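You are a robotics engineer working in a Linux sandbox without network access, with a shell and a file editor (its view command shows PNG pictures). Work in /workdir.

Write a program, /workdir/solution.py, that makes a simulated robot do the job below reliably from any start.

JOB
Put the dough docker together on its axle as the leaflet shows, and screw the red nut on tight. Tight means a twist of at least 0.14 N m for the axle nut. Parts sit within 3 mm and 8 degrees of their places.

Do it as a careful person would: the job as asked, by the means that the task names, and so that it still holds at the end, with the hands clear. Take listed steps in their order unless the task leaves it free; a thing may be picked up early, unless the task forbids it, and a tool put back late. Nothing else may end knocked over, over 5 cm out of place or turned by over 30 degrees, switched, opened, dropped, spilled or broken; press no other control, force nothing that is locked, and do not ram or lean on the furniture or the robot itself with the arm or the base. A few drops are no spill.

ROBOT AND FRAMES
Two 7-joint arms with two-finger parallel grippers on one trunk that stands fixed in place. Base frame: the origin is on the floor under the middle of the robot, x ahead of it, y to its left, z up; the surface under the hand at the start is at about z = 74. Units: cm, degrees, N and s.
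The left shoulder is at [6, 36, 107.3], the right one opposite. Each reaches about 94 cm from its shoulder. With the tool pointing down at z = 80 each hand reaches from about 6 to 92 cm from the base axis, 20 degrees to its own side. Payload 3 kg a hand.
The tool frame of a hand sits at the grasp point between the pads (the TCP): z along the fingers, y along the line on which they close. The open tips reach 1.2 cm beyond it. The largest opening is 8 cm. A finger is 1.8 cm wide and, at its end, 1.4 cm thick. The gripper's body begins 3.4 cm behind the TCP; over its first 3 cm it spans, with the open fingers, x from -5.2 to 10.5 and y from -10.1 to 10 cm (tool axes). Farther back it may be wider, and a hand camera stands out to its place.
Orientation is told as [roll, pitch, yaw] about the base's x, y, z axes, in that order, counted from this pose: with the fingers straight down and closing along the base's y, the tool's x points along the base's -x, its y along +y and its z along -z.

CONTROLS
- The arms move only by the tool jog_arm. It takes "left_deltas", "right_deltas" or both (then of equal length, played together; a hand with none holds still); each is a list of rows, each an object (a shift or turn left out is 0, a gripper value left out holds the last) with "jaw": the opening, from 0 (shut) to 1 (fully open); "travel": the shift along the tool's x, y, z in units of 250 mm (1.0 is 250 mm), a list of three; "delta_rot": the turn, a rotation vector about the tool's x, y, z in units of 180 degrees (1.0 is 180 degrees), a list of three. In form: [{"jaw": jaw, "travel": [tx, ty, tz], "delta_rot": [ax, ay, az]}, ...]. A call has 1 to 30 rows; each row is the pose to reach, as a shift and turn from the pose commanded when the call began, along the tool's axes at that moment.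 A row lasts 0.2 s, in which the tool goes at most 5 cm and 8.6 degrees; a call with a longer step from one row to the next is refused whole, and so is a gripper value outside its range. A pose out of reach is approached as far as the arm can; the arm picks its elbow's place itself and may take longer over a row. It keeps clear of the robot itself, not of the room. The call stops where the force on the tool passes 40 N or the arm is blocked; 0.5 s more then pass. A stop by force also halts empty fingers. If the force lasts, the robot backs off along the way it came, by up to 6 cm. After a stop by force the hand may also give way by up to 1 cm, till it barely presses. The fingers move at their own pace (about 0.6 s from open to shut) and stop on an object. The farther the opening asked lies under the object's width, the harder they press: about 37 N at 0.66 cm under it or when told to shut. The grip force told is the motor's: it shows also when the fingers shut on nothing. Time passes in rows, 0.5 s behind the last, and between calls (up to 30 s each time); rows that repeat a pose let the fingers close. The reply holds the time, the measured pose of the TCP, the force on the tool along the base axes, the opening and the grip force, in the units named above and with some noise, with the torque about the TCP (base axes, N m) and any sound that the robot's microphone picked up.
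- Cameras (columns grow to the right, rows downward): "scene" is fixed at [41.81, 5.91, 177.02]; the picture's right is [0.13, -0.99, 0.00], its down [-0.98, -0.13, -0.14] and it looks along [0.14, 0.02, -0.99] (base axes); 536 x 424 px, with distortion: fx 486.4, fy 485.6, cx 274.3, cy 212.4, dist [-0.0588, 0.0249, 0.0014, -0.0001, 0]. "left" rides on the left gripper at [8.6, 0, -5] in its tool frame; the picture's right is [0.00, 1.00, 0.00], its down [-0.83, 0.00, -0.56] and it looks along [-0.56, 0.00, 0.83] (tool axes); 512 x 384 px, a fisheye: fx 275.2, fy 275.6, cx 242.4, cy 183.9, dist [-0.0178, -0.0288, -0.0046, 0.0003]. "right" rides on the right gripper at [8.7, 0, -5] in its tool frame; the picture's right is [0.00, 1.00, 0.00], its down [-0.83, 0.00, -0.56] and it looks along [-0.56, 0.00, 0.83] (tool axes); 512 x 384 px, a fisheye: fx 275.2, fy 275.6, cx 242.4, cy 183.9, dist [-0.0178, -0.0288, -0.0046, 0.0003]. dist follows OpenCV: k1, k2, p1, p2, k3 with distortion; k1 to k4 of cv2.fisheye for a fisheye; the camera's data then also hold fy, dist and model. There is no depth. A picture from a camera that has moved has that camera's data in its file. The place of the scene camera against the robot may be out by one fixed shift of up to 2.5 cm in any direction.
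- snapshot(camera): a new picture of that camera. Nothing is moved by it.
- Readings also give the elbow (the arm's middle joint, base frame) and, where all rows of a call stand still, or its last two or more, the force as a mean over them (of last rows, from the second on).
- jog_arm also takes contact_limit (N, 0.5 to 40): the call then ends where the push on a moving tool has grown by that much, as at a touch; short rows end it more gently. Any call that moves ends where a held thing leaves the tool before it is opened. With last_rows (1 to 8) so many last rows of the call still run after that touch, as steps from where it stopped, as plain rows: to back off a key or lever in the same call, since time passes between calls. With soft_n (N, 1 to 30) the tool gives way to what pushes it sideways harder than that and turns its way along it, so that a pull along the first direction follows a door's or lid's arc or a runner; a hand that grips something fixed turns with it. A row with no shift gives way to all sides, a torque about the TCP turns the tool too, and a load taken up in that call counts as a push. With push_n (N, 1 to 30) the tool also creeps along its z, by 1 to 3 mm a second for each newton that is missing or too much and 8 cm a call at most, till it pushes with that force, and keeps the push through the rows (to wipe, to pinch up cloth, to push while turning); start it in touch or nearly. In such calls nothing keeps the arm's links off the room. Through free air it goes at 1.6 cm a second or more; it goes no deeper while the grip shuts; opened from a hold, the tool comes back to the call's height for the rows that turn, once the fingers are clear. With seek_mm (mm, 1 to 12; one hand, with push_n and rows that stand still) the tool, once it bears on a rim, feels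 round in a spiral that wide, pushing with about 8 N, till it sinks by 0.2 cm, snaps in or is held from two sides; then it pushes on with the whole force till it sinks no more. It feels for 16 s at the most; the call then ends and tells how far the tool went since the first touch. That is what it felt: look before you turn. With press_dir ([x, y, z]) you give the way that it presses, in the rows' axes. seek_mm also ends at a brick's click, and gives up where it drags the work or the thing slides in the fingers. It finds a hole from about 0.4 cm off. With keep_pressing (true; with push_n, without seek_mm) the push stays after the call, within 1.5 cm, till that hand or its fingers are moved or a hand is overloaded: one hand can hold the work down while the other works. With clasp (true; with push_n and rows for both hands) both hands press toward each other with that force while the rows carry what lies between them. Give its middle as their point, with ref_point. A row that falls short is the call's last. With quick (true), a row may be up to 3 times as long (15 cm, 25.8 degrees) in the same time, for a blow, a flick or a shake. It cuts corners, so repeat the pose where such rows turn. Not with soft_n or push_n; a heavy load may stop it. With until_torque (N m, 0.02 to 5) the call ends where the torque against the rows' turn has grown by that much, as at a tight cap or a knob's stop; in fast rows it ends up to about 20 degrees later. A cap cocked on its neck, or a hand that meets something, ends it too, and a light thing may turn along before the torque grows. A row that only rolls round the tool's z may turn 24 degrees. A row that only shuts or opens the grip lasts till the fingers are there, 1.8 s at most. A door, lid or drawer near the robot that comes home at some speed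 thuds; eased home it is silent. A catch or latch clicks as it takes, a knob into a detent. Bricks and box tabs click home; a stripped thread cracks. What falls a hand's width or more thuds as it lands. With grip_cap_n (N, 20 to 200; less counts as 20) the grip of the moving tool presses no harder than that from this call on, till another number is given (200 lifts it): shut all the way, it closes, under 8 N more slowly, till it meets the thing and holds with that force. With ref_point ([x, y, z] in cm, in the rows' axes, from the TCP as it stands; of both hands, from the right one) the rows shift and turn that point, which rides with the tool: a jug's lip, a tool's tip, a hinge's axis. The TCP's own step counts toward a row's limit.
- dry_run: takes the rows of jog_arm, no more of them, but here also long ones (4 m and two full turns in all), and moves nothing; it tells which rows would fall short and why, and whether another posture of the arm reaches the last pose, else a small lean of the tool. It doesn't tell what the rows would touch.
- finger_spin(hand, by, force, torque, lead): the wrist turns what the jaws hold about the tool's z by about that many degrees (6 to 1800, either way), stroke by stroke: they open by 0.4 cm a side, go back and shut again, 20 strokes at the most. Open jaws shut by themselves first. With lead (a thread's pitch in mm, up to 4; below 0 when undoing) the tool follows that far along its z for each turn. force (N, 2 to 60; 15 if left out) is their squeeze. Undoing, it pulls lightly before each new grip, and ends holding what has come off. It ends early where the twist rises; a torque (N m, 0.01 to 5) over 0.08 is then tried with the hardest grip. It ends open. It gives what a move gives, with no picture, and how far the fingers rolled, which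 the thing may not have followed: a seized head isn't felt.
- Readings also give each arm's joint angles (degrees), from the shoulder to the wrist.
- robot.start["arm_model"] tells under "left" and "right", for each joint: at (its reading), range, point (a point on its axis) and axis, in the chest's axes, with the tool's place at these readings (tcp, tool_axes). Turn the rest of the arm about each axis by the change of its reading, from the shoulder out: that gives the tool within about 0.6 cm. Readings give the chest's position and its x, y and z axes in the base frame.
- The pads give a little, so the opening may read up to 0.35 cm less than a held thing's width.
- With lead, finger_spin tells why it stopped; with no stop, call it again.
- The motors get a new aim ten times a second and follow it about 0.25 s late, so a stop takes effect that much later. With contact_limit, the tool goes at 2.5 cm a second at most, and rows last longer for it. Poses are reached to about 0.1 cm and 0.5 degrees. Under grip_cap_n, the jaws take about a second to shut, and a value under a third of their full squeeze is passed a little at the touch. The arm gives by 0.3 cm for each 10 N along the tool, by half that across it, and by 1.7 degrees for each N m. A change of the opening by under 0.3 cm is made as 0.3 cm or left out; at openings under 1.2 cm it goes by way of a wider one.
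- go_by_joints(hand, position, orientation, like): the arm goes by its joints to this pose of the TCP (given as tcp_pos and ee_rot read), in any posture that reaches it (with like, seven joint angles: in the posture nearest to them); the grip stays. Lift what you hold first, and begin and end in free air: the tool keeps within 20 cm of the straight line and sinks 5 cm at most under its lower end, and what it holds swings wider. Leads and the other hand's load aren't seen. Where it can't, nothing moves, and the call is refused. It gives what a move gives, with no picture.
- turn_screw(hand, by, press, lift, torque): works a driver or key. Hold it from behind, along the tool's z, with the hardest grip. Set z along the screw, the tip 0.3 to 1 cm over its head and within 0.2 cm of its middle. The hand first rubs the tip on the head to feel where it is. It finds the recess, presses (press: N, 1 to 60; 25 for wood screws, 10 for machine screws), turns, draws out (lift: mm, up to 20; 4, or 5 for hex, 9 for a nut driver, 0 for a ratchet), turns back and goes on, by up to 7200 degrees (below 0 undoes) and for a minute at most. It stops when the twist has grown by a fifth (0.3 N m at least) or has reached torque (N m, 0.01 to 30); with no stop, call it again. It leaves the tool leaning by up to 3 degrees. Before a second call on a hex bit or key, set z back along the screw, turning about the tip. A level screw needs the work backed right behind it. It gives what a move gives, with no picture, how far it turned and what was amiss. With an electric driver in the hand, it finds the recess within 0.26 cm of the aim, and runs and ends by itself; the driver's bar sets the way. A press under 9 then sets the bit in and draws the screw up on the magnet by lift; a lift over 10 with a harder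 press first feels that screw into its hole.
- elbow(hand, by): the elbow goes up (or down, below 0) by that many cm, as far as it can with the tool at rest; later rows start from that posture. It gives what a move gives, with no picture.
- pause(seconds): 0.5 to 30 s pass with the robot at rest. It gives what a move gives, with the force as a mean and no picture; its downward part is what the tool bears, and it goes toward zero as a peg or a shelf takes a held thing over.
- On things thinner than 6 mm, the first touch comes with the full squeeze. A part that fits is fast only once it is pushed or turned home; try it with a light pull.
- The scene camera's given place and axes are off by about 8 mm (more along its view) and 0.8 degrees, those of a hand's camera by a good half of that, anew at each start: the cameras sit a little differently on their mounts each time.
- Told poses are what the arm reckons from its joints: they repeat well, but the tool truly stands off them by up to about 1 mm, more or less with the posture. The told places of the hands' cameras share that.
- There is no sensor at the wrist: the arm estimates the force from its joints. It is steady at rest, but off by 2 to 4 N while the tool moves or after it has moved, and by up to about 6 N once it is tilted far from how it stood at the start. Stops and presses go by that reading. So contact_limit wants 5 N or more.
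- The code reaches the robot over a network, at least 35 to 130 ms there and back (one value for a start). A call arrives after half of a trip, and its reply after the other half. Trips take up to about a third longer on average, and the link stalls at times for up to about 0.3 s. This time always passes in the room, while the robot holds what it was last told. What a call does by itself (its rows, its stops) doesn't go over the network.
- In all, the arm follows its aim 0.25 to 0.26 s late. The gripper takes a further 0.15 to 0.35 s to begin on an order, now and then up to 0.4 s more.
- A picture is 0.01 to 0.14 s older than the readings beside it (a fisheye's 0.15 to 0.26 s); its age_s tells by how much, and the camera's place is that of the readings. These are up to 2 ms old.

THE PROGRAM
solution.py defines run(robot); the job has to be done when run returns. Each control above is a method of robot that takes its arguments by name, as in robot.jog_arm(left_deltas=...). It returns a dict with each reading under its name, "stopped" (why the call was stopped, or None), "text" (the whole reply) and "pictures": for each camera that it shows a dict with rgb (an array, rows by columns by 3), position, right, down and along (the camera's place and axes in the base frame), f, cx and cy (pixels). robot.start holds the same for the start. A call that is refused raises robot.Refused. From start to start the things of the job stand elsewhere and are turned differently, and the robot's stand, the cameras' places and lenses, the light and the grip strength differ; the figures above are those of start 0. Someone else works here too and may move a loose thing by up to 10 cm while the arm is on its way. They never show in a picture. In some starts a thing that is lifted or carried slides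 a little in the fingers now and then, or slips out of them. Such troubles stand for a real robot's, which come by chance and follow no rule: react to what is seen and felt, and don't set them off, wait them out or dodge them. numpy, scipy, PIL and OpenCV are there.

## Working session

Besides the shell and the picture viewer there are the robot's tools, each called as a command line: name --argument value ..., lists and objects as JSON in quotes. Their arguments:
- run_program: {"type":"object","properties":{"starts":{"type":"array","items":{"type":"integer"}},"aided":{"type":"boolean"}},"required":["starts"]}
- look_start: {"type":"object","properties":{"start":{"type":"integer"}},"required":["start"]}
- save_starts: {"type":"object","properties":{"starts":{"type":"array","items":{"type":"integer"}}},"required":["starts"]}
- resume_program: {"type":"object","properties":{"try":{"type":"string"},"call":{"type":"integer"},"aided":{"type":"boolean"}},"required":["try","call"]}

Start 0 reads:
time: 0.0
left_tcp_pos: [54.96, 31.38, 108.19]
left_ee_rot: [0.0, 0.0, 0.0]
left_force: [0.0, 0.0, 0.0]
left_wrist_torque: [0.0, 0.0, 0.0]
left_grip_width: 8.0
left_grip_force: 0.0
left_joint angles: [1.5, -10.0, 3.7, 128.3, 0.7, 61.7, 4.9]
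left_elbow: [8.61, 35.4, 139.79]
right_tcp_pos: [51.99, -18.93, 108.39]
right_ee_rot: [0.1, 0.0, 0.0]
right_force: [0.0, 0.0, 0.0]
right_wrist_torque: [0.0, 0.0, 0.0]
right_grip_width: 8.0
right_grip_force: 0.2
right_joint angles: [14.8, -10.4, 5.3, 128.3, 1.1, 62.0, 19.5]
right_elbow: [8.09, -34.61, 139.9]
chest position: [-0.01, 0.0, 107.32]
chest axes: [[1.0, 0.0, 0.0], [0.0, 1.0, 0.0], [0.0, 0.0, 1.0]]
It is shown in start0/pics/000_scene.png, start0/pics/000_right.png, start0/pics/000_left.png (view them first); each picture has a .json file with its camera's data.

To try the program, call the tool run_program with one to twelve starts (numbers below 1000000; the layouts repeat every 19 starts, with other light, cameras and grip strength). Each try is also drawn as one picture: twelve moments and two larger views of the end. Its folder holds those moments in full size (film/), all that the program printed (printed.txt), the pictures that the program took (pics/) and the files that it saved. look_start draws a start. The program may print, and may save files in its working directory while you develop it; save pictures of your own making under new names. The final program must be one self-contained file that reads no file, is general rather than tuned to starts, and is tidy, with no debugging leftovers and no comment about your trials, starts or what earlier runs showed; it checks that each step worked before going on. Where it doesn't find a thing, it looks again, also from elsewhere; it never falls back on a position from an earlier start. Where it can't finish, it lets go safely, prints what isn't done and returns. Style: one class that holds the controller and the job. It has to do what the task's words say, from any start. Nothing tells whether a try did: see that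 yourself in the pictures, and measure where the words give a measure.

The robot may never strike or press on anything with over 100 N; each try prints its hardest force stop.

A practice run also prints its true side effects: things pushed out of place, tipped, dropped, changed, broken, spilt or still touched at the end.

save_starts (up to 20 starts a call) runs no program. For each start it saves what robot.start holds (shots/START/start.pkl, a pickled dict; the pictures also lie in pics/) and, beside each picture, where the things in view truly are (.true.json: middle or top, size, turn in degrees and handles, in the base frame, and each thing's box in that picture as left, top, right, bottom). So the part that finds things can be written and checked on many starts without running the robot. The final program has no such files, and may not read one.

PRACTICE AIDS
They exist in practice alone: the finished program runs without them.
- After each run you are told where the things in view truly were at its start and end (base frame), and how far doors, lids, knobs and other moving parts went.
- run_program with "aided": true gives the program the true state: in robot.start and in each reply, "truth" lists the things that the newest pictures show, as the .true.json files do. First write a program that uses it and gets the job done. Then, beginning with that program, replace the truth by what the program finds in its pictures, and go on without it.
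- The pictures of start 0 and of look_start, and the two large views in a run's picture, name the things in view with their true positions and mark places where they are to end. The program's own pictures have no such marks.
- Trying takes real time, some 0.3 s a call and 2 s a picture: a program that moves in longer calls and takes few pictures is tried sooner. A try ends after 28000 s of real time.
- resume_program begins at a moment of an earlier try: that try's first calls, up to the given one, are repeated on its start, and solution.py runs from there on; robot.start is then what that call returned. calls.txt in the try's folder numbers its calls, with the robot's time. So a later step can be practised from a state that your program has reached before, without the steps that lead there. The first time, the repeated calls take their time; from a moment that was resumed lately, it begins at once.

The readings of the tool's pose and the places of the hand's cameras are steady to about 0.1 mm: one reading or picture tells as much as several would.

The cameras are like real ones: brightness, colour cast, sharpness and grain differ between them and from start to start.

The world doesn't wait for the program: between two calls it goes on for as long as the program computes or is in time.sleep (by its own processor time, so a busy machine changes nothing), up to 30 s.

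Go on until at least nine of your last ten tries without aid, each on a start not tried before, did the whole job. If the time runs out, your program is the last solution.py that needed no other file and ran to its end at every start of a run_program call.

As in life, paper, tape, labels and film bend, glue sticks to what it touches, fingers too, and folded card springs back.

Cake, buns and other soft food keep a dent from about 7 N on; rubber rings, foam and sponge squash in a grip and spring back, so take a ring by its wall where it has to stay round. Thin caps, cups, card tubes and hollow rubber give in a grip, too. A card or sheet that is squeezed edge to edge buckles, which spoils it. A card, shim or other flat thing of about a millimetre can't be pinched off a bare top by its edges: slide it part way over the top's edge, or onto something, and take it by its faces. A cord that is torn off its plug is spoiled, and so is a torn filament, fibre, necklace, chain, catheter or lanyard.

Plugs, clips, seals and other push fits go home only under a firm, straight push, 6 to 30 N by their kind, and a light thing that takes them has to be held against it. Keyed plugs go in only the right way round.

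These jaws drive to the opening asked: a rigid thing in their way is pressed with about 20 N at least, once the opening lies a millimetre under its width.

```bash
cd /workdir; ls -laR . | head -50; for f in start0/pics/*.json; do echo $f; cat $f; echo; done; nproc; free -g; python3 -V; pip list 2>/dev/null
```

```text
.:
total 16
drwxr-xr-x  4 agent agent 4096 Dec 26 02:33 .
drwxr-xr-x 22 root  root  4096 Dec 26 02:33 ..
drwxr-xr-x  2 agent agent 4096 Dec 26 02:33 pics
drwxr-xr-x  3 agent agent 4096 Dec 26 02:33 start0

./pics:
total 8
drwxr-xr-x 2 agent agent 4096 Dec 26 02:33 .
drwxr-xr-x 4 agent agent 4096 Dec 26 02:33 ..

./start0:
total 12
drwxr-xr-x 3 agent agent 4096 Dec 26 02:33 .
drwxr-xr-x 4 agent agent 4096 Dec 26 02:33 ..
drwxr-xr-x 2 agent agent 4096 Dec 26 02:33 pics

./start0/pics:
total 928
drwxr-xr-x 2 agent agent   4096 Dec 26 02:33 .
drwxr-xr-x 3 agent agent   4096 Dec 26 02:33 ..
-rw-r--r-- 1 agent agent    269 Jan  1  1970 000_left.json
-rw-r--r-- 1 agent agent 254058 Jan  1  1970 000_left.png
-rw-r--r-- 1 agent agent    273 Jan  1  1970 000_right.json
-rw-r--r-- 1 agent agent 297404 Jan  1  1970 000_right.png
-rw-r--r-- 1 agent agent    274 Jan  1  1970 000_scene.json
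-rw-r--r-- 1 agent agent 369410 Jan  1  1970 000_scene.png
start0/pics/000_left.json
{"position": [46.26, 31.31, 113.36], "right": [-0.0011, 1.0, 0.0003], "down": [0.8271, 0.0008, 0.562], "along": [0.562, 0.0009, -0.8271], "f": 275.2, "cx": 242.4, "cy": 183.9, "fy": 275.6, "dist": [-0.0178, -0.0288, -0.0046, 0.0003], "model": "fisheye", "age_s": 0.225}
start0/pics/000_right.json
{"position": [43.27, -18.96, 113.43], "right": [-0.0003, 1.0, 0.0017], "down": [0.8267, -0.0007, 0.5625], "along": [0.5625, 0.0015, -0.8267], "f": 275.2, "cx": 242.4, "cy": 183.9, "fy": 275.6, "dist": [-0.0178, -0.0288, -0.0046, 0.0003], "model": "fisheye", "age_s": 0.154}
start0/pics/000_scene.json
{"position": [41.81, 5.91, 177.02], "right": [0.1332, -0.9911, 0.0], "down": [-0.9807, -0.1318, -0.1444], "along": [0.1431, 0.0192, -0.9895], "f": 486.4, "cx": 274.3, "cy": 212.4, "fy": 485.6, "dist": [-0.0588, 0.0249, 0.0014, -0.0001, 0], "model": "radial", "age_s": 0.048}
2
               total        used        free      shared  buff/cache   available
Mem:               3           0           3           0           0           3
Swap:              0           0           0
Python 3.13.15
```

View /workdir/start0/pics/000_scene.png

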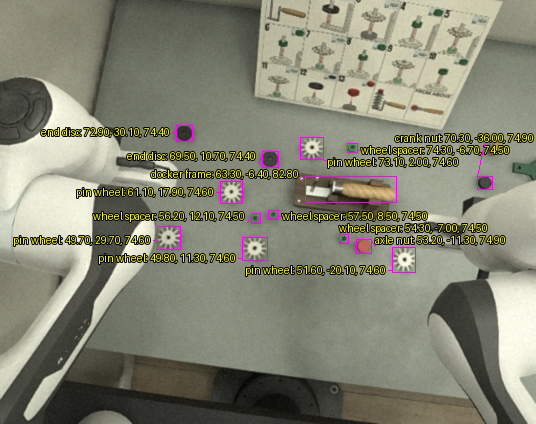

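View /workdir/start0/pics/000_right.png

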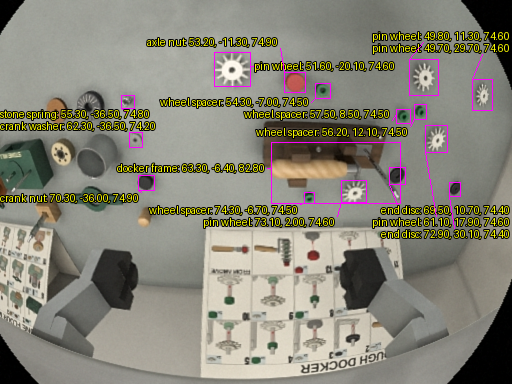

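View /workdir/start0/pics/000_left.png

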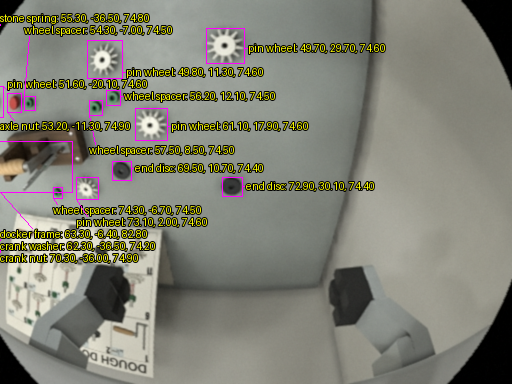

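save_starts --starts '[0,1,2,3,4,5,6,7,8,9,10,11,12,13,14,15,16,17,18]'

```text
shots/0: start.pkl, pics/000_scene.true.json, pics/000_right.true.json, pics/000_left.true.json
shots/1: start.pkl, pics/000_scene.true.json, pics/000_right.true.json, pics/000_left.true.json
shots/2: start.pkl, pics/000_scene.true.json, pics/000_right.true.json, pics/000_left.true.json
shots/3: start.pkl, pics/000_scene.true.json, pics/000_right.true.json, pics/000_left.true.json
shots/4: start.pkl, pics/000_scene.true.json, pics/000_right.true.json, pics/000_left.true.json
shots/5: start.pkl, pics/000_scene.true.json, pics/000_right.true.json, pics/000_left.true.json
shots/6: start.pkl, pics/000_scene.true.json, pics/000_right.true.json, pics/000_left.true.json
shots/7: start.pkl, pics/000_scene.true.json, pics/000_right.true.json, pics/000_left.true.json
shots/8: start.pkl, pics/000_scene.true.json, pics/000_right.true.json, pics/000_left.true.json
shots/9: start.pkl, pics/000_scene.true.json, pics/000_right.true.json, pics/000_left.true.json
shots/10: start.pkl, pics/000_scene.true.json, pics/000_right.true.json, pics/000_left.true.json
shots/11: start.pkl, pics/000_scene.true.json, pics/000_right.true.json, pics/000_left.true.json
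shots/12: start.pkl, pics/000_scene.true.json, pics/000_right.true.json, pics/000_left.true.json
shots/13: start.pkl, pics/000_scene.true.json, pics/000_right.true.json, pics/000_left.true.json
shots/14: start.pkl, pics/000_scene.true.json, pics/000_right.true.json, pics/000_left.true.json
shots/15: start.pkl, pics/000_scene.true.json, pics/000_right.true.json, pics/000_left.true.json
shots/16: start.pkl, pics/000_scene.true.json, pics/000_right.true.json, pics/000_left.true.json
shots/17: start.pkl, pics/000_scene.true.json, pics/000_right.true.json, pics/000_left.true.json
shots/18: start.pkl, pics/000_scene.true.json, pics/000_right.true.json, pics/000_left.true.json
```

look_start --start 1

```text
time: 0.0
left_tcp_pos: [54.33, 25.37, 109.29]
left_ee_rot: [0.0, 0.0, 0.1]
left_force: [0.0, 0.0, 0.0]
left_wrist_torque: [0.0, 0.0, 0.0]
left_grip_width: 8.0
left_grip_force: 0.0
left_joint angles: [6.3, -10.0, 5.8, 126.6, 1.2, 63.3, 11.6]
left_elbow: [8.52, 34.9, 139.8]
right_tcp_pos: [61.57, -31.52, 109.85]
right_ee_rot: [0.0, 0.0, 0.1]
right_force: [0.0, 0.0, 0.0]
right_wrist_torque: [0.0, 0.0, 0.0]
right_grip_width: 8.0
right_grip_force: 0.1
right_joint angles: [4.4, 0.6, 0.2, 113.7, 0.0, 65.7, 4.5]
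right_elbow: [14.49, -35.29, 138.8]
chest position: [0.01, -0.0, 107.31]
chest axes: [[1.0, 0.0004, 0.0], [-0.0004, 1.0, 0.0], [0.0, 0.0, 1.0]]
pictures: runs/002_start1/pics/000_scene.png, runs/002_start1/pics/000_right.png, runs/002_start1/pics/000_left.png
```

```bash
cd /workdir; ls -R shots/0 runs; cat shots/0/pics/000_scene.true.json; echo; python3 -c "
import pickle
d=pickle.load(open('shots/0/start.pkl','rb'))
for k,v in d.items():
    if k=='pictures':
        for c,p in v.items(): print(c,{a:(b if a!='rgb' else b.shape) for a,b in p.items()})
    else: print(k,repr(v))
import cv2,scipy,numpy,PIL; print(cv2.__version__,scipy.__version__,numpy.__version__,PIL.__version__)
"
```

```text
runs:
002_start1

runs/002_start1:
pics

runs/002_start1/pics:
000_left.json
000_left.png
000_right.json
000_right.png
000_scene.json
000_scene.png

shots/0:
pics
start.pkl

shots/0/pics:
000_left.json
000_left.png
000_left.true.json
000_right.json
000_right.png
000_right.true.json
000_scene.json
000_scene.png
000_scene.true.json
{"time_s": 0.0, "things": [{"name": "end disc", "centre": [69.5, 10.7, 74.4], "size": [3.3, 3.3, 0.8], "yaw": -173.0, "tilt": 0, "foot_top_z": [74.0, 74.8], "box": [262, 151, 278, 167]}, {"name": "pin wheel", "centre": [51.6, -20.1, 74.6], "size": [5.0, 5.0, 1.2], "yaw": -120.0, "tilt": 0, "foot_top_z": [74.0, 75.2], "box": [392, 247, 415, 272]}, {"name": "wheel spacer", "centre": [56.2, 12.1, 74.5], "size": [1.8, 1.8, 1.0], "yaw": 8.0, "tilt": 0, "foot_top_z": [74.0, 75.0], "box": [251, 213, 260, 223]}, {"name": "pin wheel", "centre": [49.7, 29.7, 74.6], "size": [5.0, 5.0, 1.2], "yaw": -41.0, "tilt": 0, "foot_top_z": [74.0, 75.2], "box": [157, 226, 180, 249]}, {"name": "wheel spacer", "centre": [57.5, 8.5, 74.5], "size": [1.8, 1.8, 1.0], "yaw": 13.0, "tilt":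 0, "foot_top_z": [74.0, 75.0], "box": [268, 210, 278, 219]}, {"name": "pin wheel", "centre": [49.8, 11.3, 74.6], "size": [5.0, 5.0, 1.2], "yaw": 67.0, "tilt": 0, "foot_top_z": [74.0, 75.2], "box": [242, 237, 267, 260]}, {"name": "wheel spacer", "centre": [54.3, -7.0, 74.5], "size": [1.8, 1.8, 1.0], "yaw": -157.0, "tilt": 0, "foot_top_z": [74.0, 75.0], "box": [339, 234, 348, 243]}, {"name": "pin wheel", "centre": [61.1, 17.9, 74.6], "size": [5.0, 5.0, 1.2], "yaw": 85.0, "tilt": 0, "foot_top_z": [74.0, 75.2], "box": [220, 181, 242, 203]}, {"name": "wheel spacer", "centre": [74.3, -6.7, 74.5], "size": [1.8, 1.8, 1.0], "yaw": -58.0, "tilt": 0, "foot_top_z": [74.0, 75.0], "box": [347, 143, 357, 152]}, {"name": "pin wheel", "centre": [73.1, 2.0, 74.6], "size": [5.0, 5.0, 1.2], "yaw": 48.0, "tilt": 0, "foot_top_z": [74.0, 75.2], "box": [300, 137, 323, 159]}, {"name": "end disc", "centre": [72.9, 30.1, 74.4], "size": [3.3, 3.3, 0.8], "yaw": -106.0, "tilt": 0, "foot_top_z": [74.0, 74.8], "box": [176, 125, 192, 141]}, {"name": "axle nut", "centre": [53.2, -11.3, 74.9], "size": [2.7, 2.7, 1.7], "yaw": -172.0, "tilt": 0, "foot_top_z": [74.0, 75.7], "box": [356, 239, 371, 253]}, {"name": "docker frame", "centre": [63.3, -6.4, 82.8], "size": [17.3, 2.6, 13.2], "yaw": -90.0, "tilt": 0, "foot_top_z": [76.2, 89.4], "box": [305, 176, 396, 202]}, {"name": "stone spring", "centre": [55.3, -36.5, 74.8], "size": [1.3, 1.3, 1.6], "yaw": -90.0, "tilt": 0, "foot_top_z": [74.0, 75.6]}, {"name": "crank washer", "centre": [62.3, -36.5, 74.2], "size": [2.1, 2.1, 0.5], "yaw": -90.0, "tilt": 0, "foot_top_z": [74.0, 74.5]}, {"name": "crank nut", "centre": [70.3, -36.0, 74.9], "size": [2.7, 2.7, 1.7], "yaw": -90.0, "tilt": 0, "foot_top_z": [74.0, 75.7], "box": [477, 176, 492, 189]}]}
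stopped None
text 'time: 0.0\nleft_tcp_pos: [54.96, 31.38, 108.19]\nleft_ee_rot: [0.0, 0.0, 0.0]\nleft_force: [0.0, 0.0, 0.0]\nleft_wrist_torque: [0.0, 0.0, 0.0]\nleft_grip_width: 8.0\nleft_grip_force: 0.0\nleft_joint angles: [1.5, -10.0, 3.7, 128.3, 0.7, 61.7, 4.9]\nleft_elbow: [8.61, 35.4, 139.79]\nright_tcp_pos: [51.99, -18.93, 108.39]\nright_ee_rot: [0.1, 0.0, 0.0]\nright_force: [0.0, 0.0, 0.0]\nright_wrist_torque: [0.0, 0.0, 0.0]\nright_grip_width: 8.0\nright_grip_force: 0.2\nright_joint angles: [14.8, -10.4, 5.3, 128.3, 1.1, 62.0, 19.5]\nright_elbow: [8.09, -34.61, 139.9]\nchest position: [-0.01, 0.0, 107.32]\nchest axes: [[1.0, 0.0, 0.0], [0.0, 1.0, 0.0], [0.0, 0.0, 1.0]]'
time 0.0
left_tcp_pos [54.96, 31.38, 108.19]
left_ee_rot [0.0, 0.0, 0.0]
left_force [0.0, 0.0, 0.0]
left_wrist_torque [0.0, 0.0, 0.0]
left_grip_width 8.0
left_grip_force 0.0
left_joint angles [1.5, -10.0, 3.7, 128.3, 0.7, 61.7, 4.9]
left_elbow [8.61, 35.4, 139.79]
right_tcp_pos [51.99, -18.93, 108.39]
right_ee_rot [0.1, 0.0, 0.0]
right_force [0.0, 0.0, 0.0]
right_wrist_torque [0.0, 0.0, 0.0]
right_grip_width 8.0
right_grip_force 0.2
right_joint angles [14.8, -10.4, 5.3, 128.3, 1.1, 62.0, 19.5]
right_elbow [8.09, -34.61, 139.9]
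chest position [-0.01, 0.0, 107.32]
chest axes [[1.0, 0.0, 0.0], [0.0, 1.0, 0.0], [0.0, 0.0, 1.0]]
scene {'position': array([ 41.81,   5.91, 177.02]), 'right': array([ 0.1332, -0.9911,  0.    ]), 'down': array([-0.9807, -0.1318, -0.1444]), 'along': array([ 0.1431,  0.0192, -0.9895]), 'f': 486.4, 'cx': 274.3, 'cy': 212.4, 'fy': 485.6, 'dist': array([-0.0588,  0.0249,  0.0014, -0.0001,  0.    ]), 'model': 'radial', 'age_s': 0.048, 'rgb': (424, 536, 3)}
right {'position': array([ 43.27, -18.96, 113.43]), 'right': array([-3.0e-04,  1.0e+00,  1.7e-03]), 'down': array([ 8.267e-01, -7.000e-04,  5.625e-01]), 'along': array([ 0.5625,  0.0015, -0.8267]), 'f': 275.2, 'cx': 242.4, 'cy': 183.9, 'fy': 275.6, 'dist': array([-0.0178, -0.0288, -0.0046,  0.0003]), 'model': 'fisheye', 'age_s': 0.154, 'rgb': (384, 512, 3)}
left {'position': array([ 46.26,  31.31, 113.36]), 'right': array([-1.1e-03,  1.0e+00,  3.0e-04]), 'down': array([8.271e-01, 8.000e-04, 5.620e-01]), 'along': array([ 0.562 ,  0.0009, -0.8271]), 'f': 275.2, 'cx': 242.4, 'cy': 183.9, 'fy': 275.6, 'dist': array([-0.0178, -0.0288, -0.0046,  0.0003]), 'model': 'fisheye', 'age_s': 0.225, 'rgb': (384, 512, 3)}
arm_model {'left': {'at': [1.5, -9.98, 3.73, 128.27, 0.73, 61.71, 4.86], 'range': [[-164.0, 164.0], [-99.0, 99.0], [-164.0, 164.0], [6.0, 174.0], [-164.0, 164.0], [-33.0, 179.0], [-209.0, 119.0]], 'point': [[6.0, 36.0, 0.0], [6.0, 36.0, 0.0], [0.52, 36.14, 31.12], [8.62, 35.39, 32.55], [46.19, 32.12, 21.6], [46.19, 32.12, 21.6], [54.96, 31.38, 10.9]], 'axis': [[0.0, 0.0, -1.0], [0.0261, 0.9997, 0.0], [0.1733, -0.0045, -0.9849], [0.0901, 0.9959, 0.0113], [-0.8773, 0.074, 0.4742], [0.0841, 0.9965, 0.0], [0.0003, 0.0, 1.0]], 'slides': [False, False, False, False, False, False, False], 'tcp': [54.96, 31.38, 0.9], 'tool_axes':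 [[-1.0, -0.0006, 0.0003], [-0.0006, 1.0, 0.0], [-0.0003, 0.0, -1.0]]}, 'right': {'at': [14.77, -10.36, 5.34, 128.34, 1.14, 61.96, 19.51], 'range': [[-164.0, 164.0], [-99.0, 99.0], [-164.0, 164.0], [6.0, 174.0], [-164.0, 164.0], [-33.0, 179.0], [-209.0, 119.0]], 'point': [[6.0, -36.0, 0.0], [6.0, -36.0, 0.0], [0.51, -37.45, 31.09], [8.12, -34.65, 32.56], [43.68, -21.88, 21.81], [43.68, -21.88, 21.81], [51.97, -18.93, 11.11]], 'axis': [[0.0, 0.0, 1.0], [-0.2549, 0.967, 0.0], [-0.1739, -0.0458, 0.9837], [-0.3424, 0.9394, -0.0167], [0.8321, 0.2949, -0.4698], [-0.3336, 0.9427, 0.0008], [0.0002, 0.0009, -1.0]], 'slides': [False, False, False, False, False, False, False], 'tcp': [51.98, -18.93, 1.11], 'tool_axes': [[-1.0, 0.0004, -0.0002], [0.0004, 1.0, 0.0009], [0.0002, 0.0009, -1.0]]}}
4.12.0 1.16.1 2.3.5 12.3.0
```

View /workdir/runs/002_start1/pics/000_scene.png

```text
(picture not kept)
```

```bash
cd /workdir; mkdir -p tmp; cat > tmp/mont.py <<'E'
import cv2,numpy as np,sys
def montage(files,cols,scale,out,labels=None):
    ims=[]
    for i,f in enumerate(files):
        im=cv2.imread(f) if isinstance(f,str) else f
        im=cv2.resize(im,None,fx=scale,fy=scale,interpolation=cv2.INTER_CUBIC if scale>1 else cv2.INTER_AREA)
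        if labels: cv2.putText(im,str(labels[i]),(4,16),0,0.55,(0,255,255),1)
        ims.append(im)
    h=max(i.shape[0] for i in ims);w=max(i.shape[1] for i in ims)
    rows=(len(ims)+cols-1)//cols
    M=np.zeros((rows*h,cols*w,3),np.uint8)
    for i,im in enumerate(ims):
        M[(i//cols)*h:(i//cols)*h+im.shape[0],(i%cols)*w:(i%cols)*w+im.shape[1]]=im
    cv2.imwrite(out,M)
E
python3 -c "
import sys; sys.path.insert(0,'tmp')
from mont import *
montage([f'shots/{i}/pics/000_scene.png' for i in range(9)],3,1,'tmp/a.png',list(range(9)))
montage([f'shots/{i}/pics/000_scene.png' for i in range(9,19)],4,0.9,'tmp/b.png',list(range(9,19)))
"
python3 - <<'E'
import json,pickle
for s in range(19):
    T={}
    for c in ['scene','left','right']:
        for t in json.load(open(f'/workdir/shots/{s}/pics/000_{c}.true.json'))['things']:
            T[(t['name'],tuple(t['centre']))]=t
    d=pickle.load(open(f'/workdir/shots/{s}/start.pkl','rb'))
    print(s,d['left_tcp_pos'],d['right_tcp_pos'],d['pictures']['scene']['position'])
    names={}
    for (n,c),t in T.items(): names.setdefault(n,[]).append(t)
    for n in ['docker frame','pin wheel','wheel spacer','end disc','axle nut']:
        l=names.pop(n,[])
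        print('   ',n,len(l),set(tuple(t['size']) for t in l),[tuple(t['centre'][:2]) for t in l],[ (t['yaw'],t['foot_top_z']) for t in l if n=='docker frame'], set(t['tilt'] for t in l))
    print('    other',list(names))
E
```

```text
0 [54.96, 31.38, 108.19] [51.99, -18.93, 108.39] [ 41.81   5.91 177.02]
    docker frame 1 {(17.3, 2.6, 13.2)} [(63.3, -6.4)] [(-90.0, [76.2, 89.4])] {0}
    pin wheel 5 {(5.0, 5.0, 1.2)} [(51.6, -20.1), (49.7, 29.7), (49.8, 11.3), (61.1, 17.9), (73.1, 2.0)] [] {0}
    wheel spacer 4 {(1.8, 1.8, 1.0)} [(56.2, 12.1), (57.5, 8.5), (54.3, -7.0), (74.3, -6.7)] [] {0}
    end disc 2 {(3.3, 3.3, 0.8)} [(69.5, 10.7), (72.9, 30.1)] [] {0}
    axle nut 1 {(2.7, 2.7, 1.7)} [(53.2, -11.3)] [] {0}
    other ['stone spring', 'crank washer', 'crank nut']
1 [54.33, 25.37, 109.29] [61.57, -31.52, 109.85] [ 27.83 -16.71 172.03]
    docker frame 0 set() [] [] set()
    pin wheel 5 {(5.0, 5.0, 1.2)} [(60.7, 32.3), (65.8, 9.7), (46.6, 14.2), (50.7, -8.6), (75.9, 7.1)] [] {0}
    wheel spacer 4 {(1.8, 1.8, 1.0)} [(71.6, -17.0), (68.9, -2.0), (76.4, -9.2), (57.1, -25.3)] [] {0}
    end disc 2 {(3.3, 3.3, 0.8)} [(43.6, -0.9), (63.8, 20.2)] [] {0}
    axle nut 1 {(2.7, 2.7, 1.7)} [(54.5, 9.6)] [] {0}
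    other ['stone casing', 'stone spring', 'crank washer', 'crank nut']
2 [49.76, 17.54, 111.47] [63.91, -25.03, 115.47] [ 22.04 -58.33 135.04]
    docker frame 1 {(17.3, 2.6, 13.2)} [(68.3, -1.3)] [(-90.0, [76.2, 89.4])] {0}
    pin wheel 5 {(5.0, 5.0, 1.2)} [(42.5, 18.9), (49.3, -8.6), (77.8, 2.0), (71.7, 37.5), (68.4, 17.4)] [] {0}
    wheel spacer 4 {(1.8, 1.8, 1.0)} [(52.8, -24.8), (59.4, -2.6), (55.6, -20.6), (84.7, -14.2)] [] {0}
    end disc 2 {(3.3, 3.3, 0.8)} [(54.0, 2.4), (84.2, 13.6)] [] {0}
    axle nut 1 {(2.7, 2.7, 1.7)} [(56.8, -11.1)] [] {0}
    other ['stone spring', 'stone casing', 'crank washer']
3 [64.74, 22.54, 107.61] [49.88, -22.25, 106.68] [ 23.73 -97.36 155.1 ]
    docker frame 1 {(17.3, 2.6, 13.2)} [(63.3, -6.3)] [(-90.0, [76.2, 89.4])] {0}
    pin wheel 5 {(5.0, 5.0, 1.2)} [(49.9, -4.2), (76.7, 0.8), (64.6, 23.7), (54.5, 21.1), (71.7, 14.5)] [] {0}
    wheel spacer 4 {(1.8, 1.8, 1.0)} [(54.0, -24.1), (68.9, -17.8), (55.1, 12.6), (71.5, -23.0)] [] {0}
    end disc 2 {(3.3, 3.3, 0.8)} [(43.2, -20.8), (79.4, 19.1)] [] {0}
    axle nut 1 {(2.7, 2.7, 1.7)} [(53.5, 5.6)] [] {0}
    other ['stone spring', 'crank washer', 'bed stone']
4 [55.14, 18.71, 107.97] [48.04, -20.24, 110.31] [ -4.15 -54.96 137.59]
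    docker frame 1 {(17.3, 2.6, 13.2)} [(63.3, -6.3)] [(-90.0, [76.2, 89.4])] {0}
    pin wheel 5 {(5.0, 5.0, 1.2)} [(51.7, -5.4), (73.9, 3.0), (60.7, 11.2), (47.0, 7.6), (80.5, 25.2)] [] {0}
    wheel spacer 4 {(1.8, 1.8, 1.0)} [(73.8, -12.3), (55.0, -29.8), (41.6, -14.9), (80.1, 5.7)] [] {0}
    end disc 2 {(3.3, 3.3, 0.8)} [(53.6, 2.0), (58.2, 22.1)] [] {0}
    axle nut 1 {(2.7, 2.7, 1.7)} [(48.0, -29.0)] [] {0}
    other ['stone spring', 'crank washer', 'bed stone']
5 [54.35, 26.18, 115.27] [66.61, -21.51, 104.97] [ 36.94  -4.12 179.16]
    docker frame 1 {(17.3, 2.6, 13.2)} [(73.3, -6.3)] [(-90.0, [76.2, 89.4])] {0}
    pin wheel 5 {(5.0, 5.0, 1.2)} [(56.1, 12.4), (69.8, 29.8), (85.9, -1.0), (85.2, 22.0), (85.6, -9.4)] [] {0}
    wheel spacer 4 {(1.8, 1.8, 1.0)} [(74.2, -29.1), (64.8, -17.5), (53.1, -12.3), (66.8, -12.9)] [] {0}
    end disc 2 {(3.3, 3.3, 0.8)} [(64.7, 10.7), (61.9, -5.2)] [] {0}
    axle nut 1 {(2.7, 2.7, 1.7)} [(73.0, 12.5)] [] {0}
    other ['stone spring', 'crank washer', 'crank nut']
6 [53.37, 30.27, 106.35] [54.63, -17.56, 114.61] [ 21.69 -72.14 176.28]
    docker frame 1 {(17.3, 2.6, 13.2)} [(63.3, -6.4)] [(-90.0, [76.2, 89.4])] {0}
    pin wheel 5 {(5.0, 5.0, 1.2)} [(66.6, 14.8), (57.6, 9.4), (46.8, 18.9), (75.4, -6.4), (71.4, 28.4)] [] {0}
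    wheel spacer 4 {(1.8, 1.8, 1.0)} [(42.1, -2.7), (47.9, -0.4), (54.3, -14.3), (69.8, 5.7)] [] {0}
    end disc 2 {(3.3, 3.3, 0.8)} [(53.5, 0.3), (74.3, 10.8)] [] {0}
    axle nut 1 {(2.7, 2.7, 1.7)} [(70.4, -15.9)] [] {0}
    other ['stone spring']
7 [50.53, 29.85, 111.05] [61.89, -16.31, 104.96] [ 33.04 -69.4  127.7 ]
    docker frame 1 {(17.3, 2.6, 13.2)} [(63.3, -1.3)] [(-90.0, [76.2, 89.4])] {0}
    pin wheel 5 {(5.0, 5.0, 1.2)} [(62.4, -17.3), (91.3, 24.4), (68.1, 24.2), (69.3, 14.5), (76.5, 0.2)] [] {0}
    wheel spacer 4 {(1.8, 1.8, 1.0)} [(78.3, 9.7), (50.3, -3.0), (72.7, 8.0), (76.0, -12.0)] [] {0}
    end disc 2 {(3.3, 3.3, 0.8)} [(49.8, 6.3), (51.6, 16.7)] [] {0}
    axle nut 1 {(2.7, 2.7, 1.7)} [(74.2, -17.9)] [] {0}
    other ['crank washer', 'crank nut', 'stone spring']
8 [56.17, 23.81, 106.04] [51.01, -27.15, 106.86] [ 25.63 -92.04 156.42]
    docker frame 1 {(17.3, 2.6, 13.2)} [(63.3, -6.3)] [(-90.0, [76.2, 89.4])] {0}
    pin wheel 5 {(5.0, 5.0, 1.2)} [(58.0, 15.6), (67.1, 32.8), (51.6, -15.2), (77.1, 17.8), (74.0, -10.4)] [] {0}
    wheel spacer 4 {(1.8, 1.8, 1.0)} [(68.2, -18.8), (42.7, -15.2), (53.2, -5.9), (72.1, -0.4)] [] {0}
    end disc 2 {(3.3, 3.3, 0.8)} [(63.5, -27.7), (65.3, 15.3)] [] {0}
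    axle nut 1 {(2.7, 2.7, 1.7)} [(45.8, -9.2)] [] {0}
    other ['stone spring', 'crank washer', 'bed stone']
9 [59.11, 18.29, 110.65] [58.01, -33.59, 109.77] [ 21.51 -60.4  141.93]
    docker frame 1 {(17.3, 2.6, 13.2)} [(63.3, 3.7)] [(-90.0, [76.2, 89.4])] {0}
    pin wheel 5 {(5.0, 5.0, 1.2)} [(62.7, 38.0), (44.9, 11.0), (73.3, 30.1), (61.9, 20.2), (68.9, -16.8)] [] {0}
    wheel spacer 4 {(1.8, 1.8, 1.0)} [(54.1, 8.1), (61.1, -9.4), (72.0, 1.8), (69.6, 21.0)] [] {0}
    end disc 2 {(3.3, 3.3, 0.8)} [(70.3, -7.1), (44.8, 22.3)] [] {0}
    axle nut 1 {(2.7, 2.7, 1.7)} [(70.7, 14.7)] [] {0}
    other ['stone casing', 'bed stone', 'stone spring']
10 [50.61, 27.7, 114.76] [60.91, -29.74, 108.81] [ 16.53 -73.42 110.46]
    docker frame 0 set() [] [] set()
    pin wheel 5 {(5.0, 5.0, 1.2)} [(76.1, 20.0), (49.6, -0.8), (62.8, 19.3), (74.1, 33.5), (90.0, 35.0)] [] {0}
    wheel spacer 4 {(1.8, 1.8, 1.0)} [(49.9, 6.8), (62.5, -21.8), (74.8, -17.8), (69.6, -17.2)] [] {0}
    end disc 2 {(3.3, 3.3, 0.8)} [(58.6, -0.9), (80.6, -2.4)] [] {0}
    axle nut 1 {(2.7, 2.7, 1.7)} [(56.0, -8.4)] [] {0}
    other ['stone spring', 'stone casing', 'bed stone', 'crank washer']
11 [57.09, 21.59, 107.46] [58.78, -21.58, 112.72] [ 40.02 -69.75 136.95]
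    docker frame 1 {(17.3, 2.6, 13.2)} [(68.3, -1.3)] [(-90.0, [76.2, 89.4])] {0}
    pin wheel 5 {(5.0, 5.0, 1.2)} [(76.1, 34.6), (51.5, 4.4), (57.7, -14.5), (65.7, 28.8), (73.2, 21.1)] [] {0}
    wheel spacer 4 {(1.8, 1.8, 1.0)} [(52.2, -2.6), (76.6, -12.0), (77.5, -0.7), (61.0, 11.9)] [] {0}
    end disc 2 {(3.3, 3.3, 0.8)} [(78.5, -25.6), (80.4, 6.8)] [] {0}
    axle nut 1 {(2.7, 2.7, 1.7)} [(60.8, -0.5)] [] {0}
    other ['stone spring', 'crank washer', 'stone casing']
12 [45.25, 28.45, 111.63] [65.51, -18.22, 111.37] [ 32.43  -5.47 167.03]
    docker frame 1 {(17.3, 2.6, 13.2)} [(63.3, 3.7)] [(-90.0, [76.2, 89.4])] {0}
    pin wheel 5 {(5.0, 5.0, 1.2)} [(45.5, 19.6), (77.3, 16.1), (55.6, -5.5), (70.1, 28.8), (59.4, 23.0)] [] {0}
    wheel spacer 4 {(1.8, 1.8, 1.0)} [(44.4, 2.4), (67.4, -16.1), (68.2, -9.9), (73.1, -5.3)] [] {0}
    end disc 2 {(3.3, 3.3, 0.8)} [(59.3, 35.9), (71.1, -0.3)] [] {0}
    axle nut 1 {(2.7, 2.7, 1.7)} [(69.4, 15.8)] [] {0}
    other ['crank nut', 'stone casing', 'crank washer']
13 [54.69, 28.15, 106.2] [55.34, -23.25, 111.2] [ 27.81 -90.66 153.03]
    docker frame 1 {(17.3, 2.6, 13.2)} [(63.3, -1.4)] [(-90.0, [76.2, 89.4])] {0}
    pin wheel 5 {(5.0, 5.0, 1.2)} [(49.0, -20.4), (64.6, 22.1), (47.1, 7.8), (72.7, 37.1), (51.0, -0.7)] [] {0}
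    wheel spacer 4 {(1.8, 1.8, 1.0)} [(73.7, -12.1), (55.7, -16.8), (57.5, -11.8), (76.0, 12.0)] [] {0}
    end disc 2 {(3.3, 3.3, 0.8)} [(57.2, -5.1), (71.3, -5.7)] [] {0}
    axle nut 1 {(2.7, 2.7, 1.7)} [(69.8, -19.8)] [] {0}
    other ['stone spring', 'crank washer', 'stone casing']
14 [64.35, 26.18, 113.14] [54.33, -28.74, 106.88] [ 28.23 -83.27 176.24]
    docker frame 0 set() [] [] set()
    pin wheel 5 {(5.0, 5.0, 1.2)} [(59.7, 4.5), (50.0, 20.0), (80.4, -17.0), (49.1, 7.5), (83.9, -6.8)] [] {0}
    wheel spacer 4 {(1.8, 1.8, 1.0)} [(69.5, -13.9), (64.9, -23.7), (77.7, -8.3), (67.3, -18.7)] [] {0}
    end disc 2 {(3.3, 3.3, 0.8)} [(53.4, -11.1), (83.2, 30.5)] [] {0}
    axle nut 1 {(2.7, 2.7, 1.7)} [(76.2, 10.5)] [] {0}
    other ['stone spring', 'bed stone', 'stone casing', 'crank washer']
15 [54.38, 36.57, 115.16] [58.75, -11.19, 107.14] [ 25.57  16.64 177.27]
    docker frame 1 {(17.3, 2.6, 13.2)} [(63.3, 3.7)] [(-90.0, [76.2, 89.4])] {0}
    pin wheel 5 {(5.0, 5.0, 1.2)} [(70.1, 13.1), (65.4, 44.4), (36.7, 20.0), (58.4, 32.4), (71.1, 25.3)] [] {0}
    wheel spacer 4 {(1.8, 1.8, 1.0)} [(56.7, 21.5), (45.5, -11.7), (53.6, 2.4), (71.5, 6.0)] [] {0}
    end disc 2 {(3.3, 3.3, 0.8)} [(74.3, -3.0), (51.4, 19.6)] [] {0}
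    axle nut 1 {(2.7, 2.7, 1.7)} [(45.5, -4.9)] [] {0}
    other ['stone spring', 'crank washer', 'crank nut']
16 [56.46, 27.45, 114.74] [62.81, -22.7, 111.57] [ 38.17 -70.45 136.88]
    docker frame 1 {(17.3, 2.6, 13.2)} [(63.3, -6.4)] [(-90.0, [76.2, 89.4])] {0}
    pin wheel 5 {(5.0, 5.0, 1.2)} [(45.9, 7.9), (61.7, 9.4), (57.9, 28.8), (70.5, -16.2), (74.5, 25.9)] [] {0}
    wheel spacer 4 {(1.8, 1.8, 1.0)} [(73.4, -4.9), (59.6, -29.2), (42.6, -9.5), (62.6, -21.3)] [] {0}
    end disc 2 {(3.3, 3.3, 0.8)} [(71.1, 15.9), (70.2, 35.0)] [] {0}
    axle nut 1 {(2.7, 2.7, 1.7)} [(53.6, -3.6)] [] {0}
    other ['crank nut', 'crank washer', 'stone spring']
17 [42.05, 31.43, 114.26] [58.72, -13.12, 111.79] [ 27.03 -97.07 154.99]
    docker frame 1 {(17.3, 2.6, 13.2)} [(63.3, -1.3)] [(-90.0, [76.2, 89.4])] {0}
    pin wheel 5 {(5.0, 5.0, 1.2)} [(62.6, 26.0), (35.1, 10.9), (53.9, 23.9), (60.9, 36.4), (74.9, 31.6)] [] {0}
    wheel spacer 3 {(1.8, 1.8, 1.0)} [(54.7, 1.9), (44.0, 4.0), (68.5, -17.1)] [] {0}
    end disc 2 {(3.3, 3.3, 0.8)} [(65.3, 17.9), (74.4, -12.6)] [] {0}
    axle nut 1 {(2.7, 2.7, 1.7)} [(76.0, 3.4)] [] {0}
    other ['stone spring', 'crank washer', 'crank nut', 'stone casing']
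18 [61.75, 32.66, 105.15] [54.86, -26.69, 113.55] [ 18.18 -64.44 138.34]
    docker frame 1 {(17.3, 2.6, 13.2)} [(63.3, -6.4)] [(-90.0, [76.2, 89.4])] {0}
    pin wheel 5 {(5.0, 5.0, 1.2)} [(56.5, -21.2), (46.3, 6.0), (69.5, 19.0), (56.5, 24.3), (77.1, 8.2)] [] {0}
    wheel spacer 4 {(1.8, 1.8, 1.0)} [(71.4, -13.7), (70.5, -5.1), (47.2, -10.2), (49.7, -26.9)] [] {0}
    end disc 2 {(3.3, 3.3, 0.8)} [(54.4, 0.1), (77.9, 23.5)] [] {0}
    axle nut 1 {(2.7, 2.7, 1.7)} [(52.3, -12.8)] [] {0}
    other ['stone spring', 'crank washer', 'stone casing']
```

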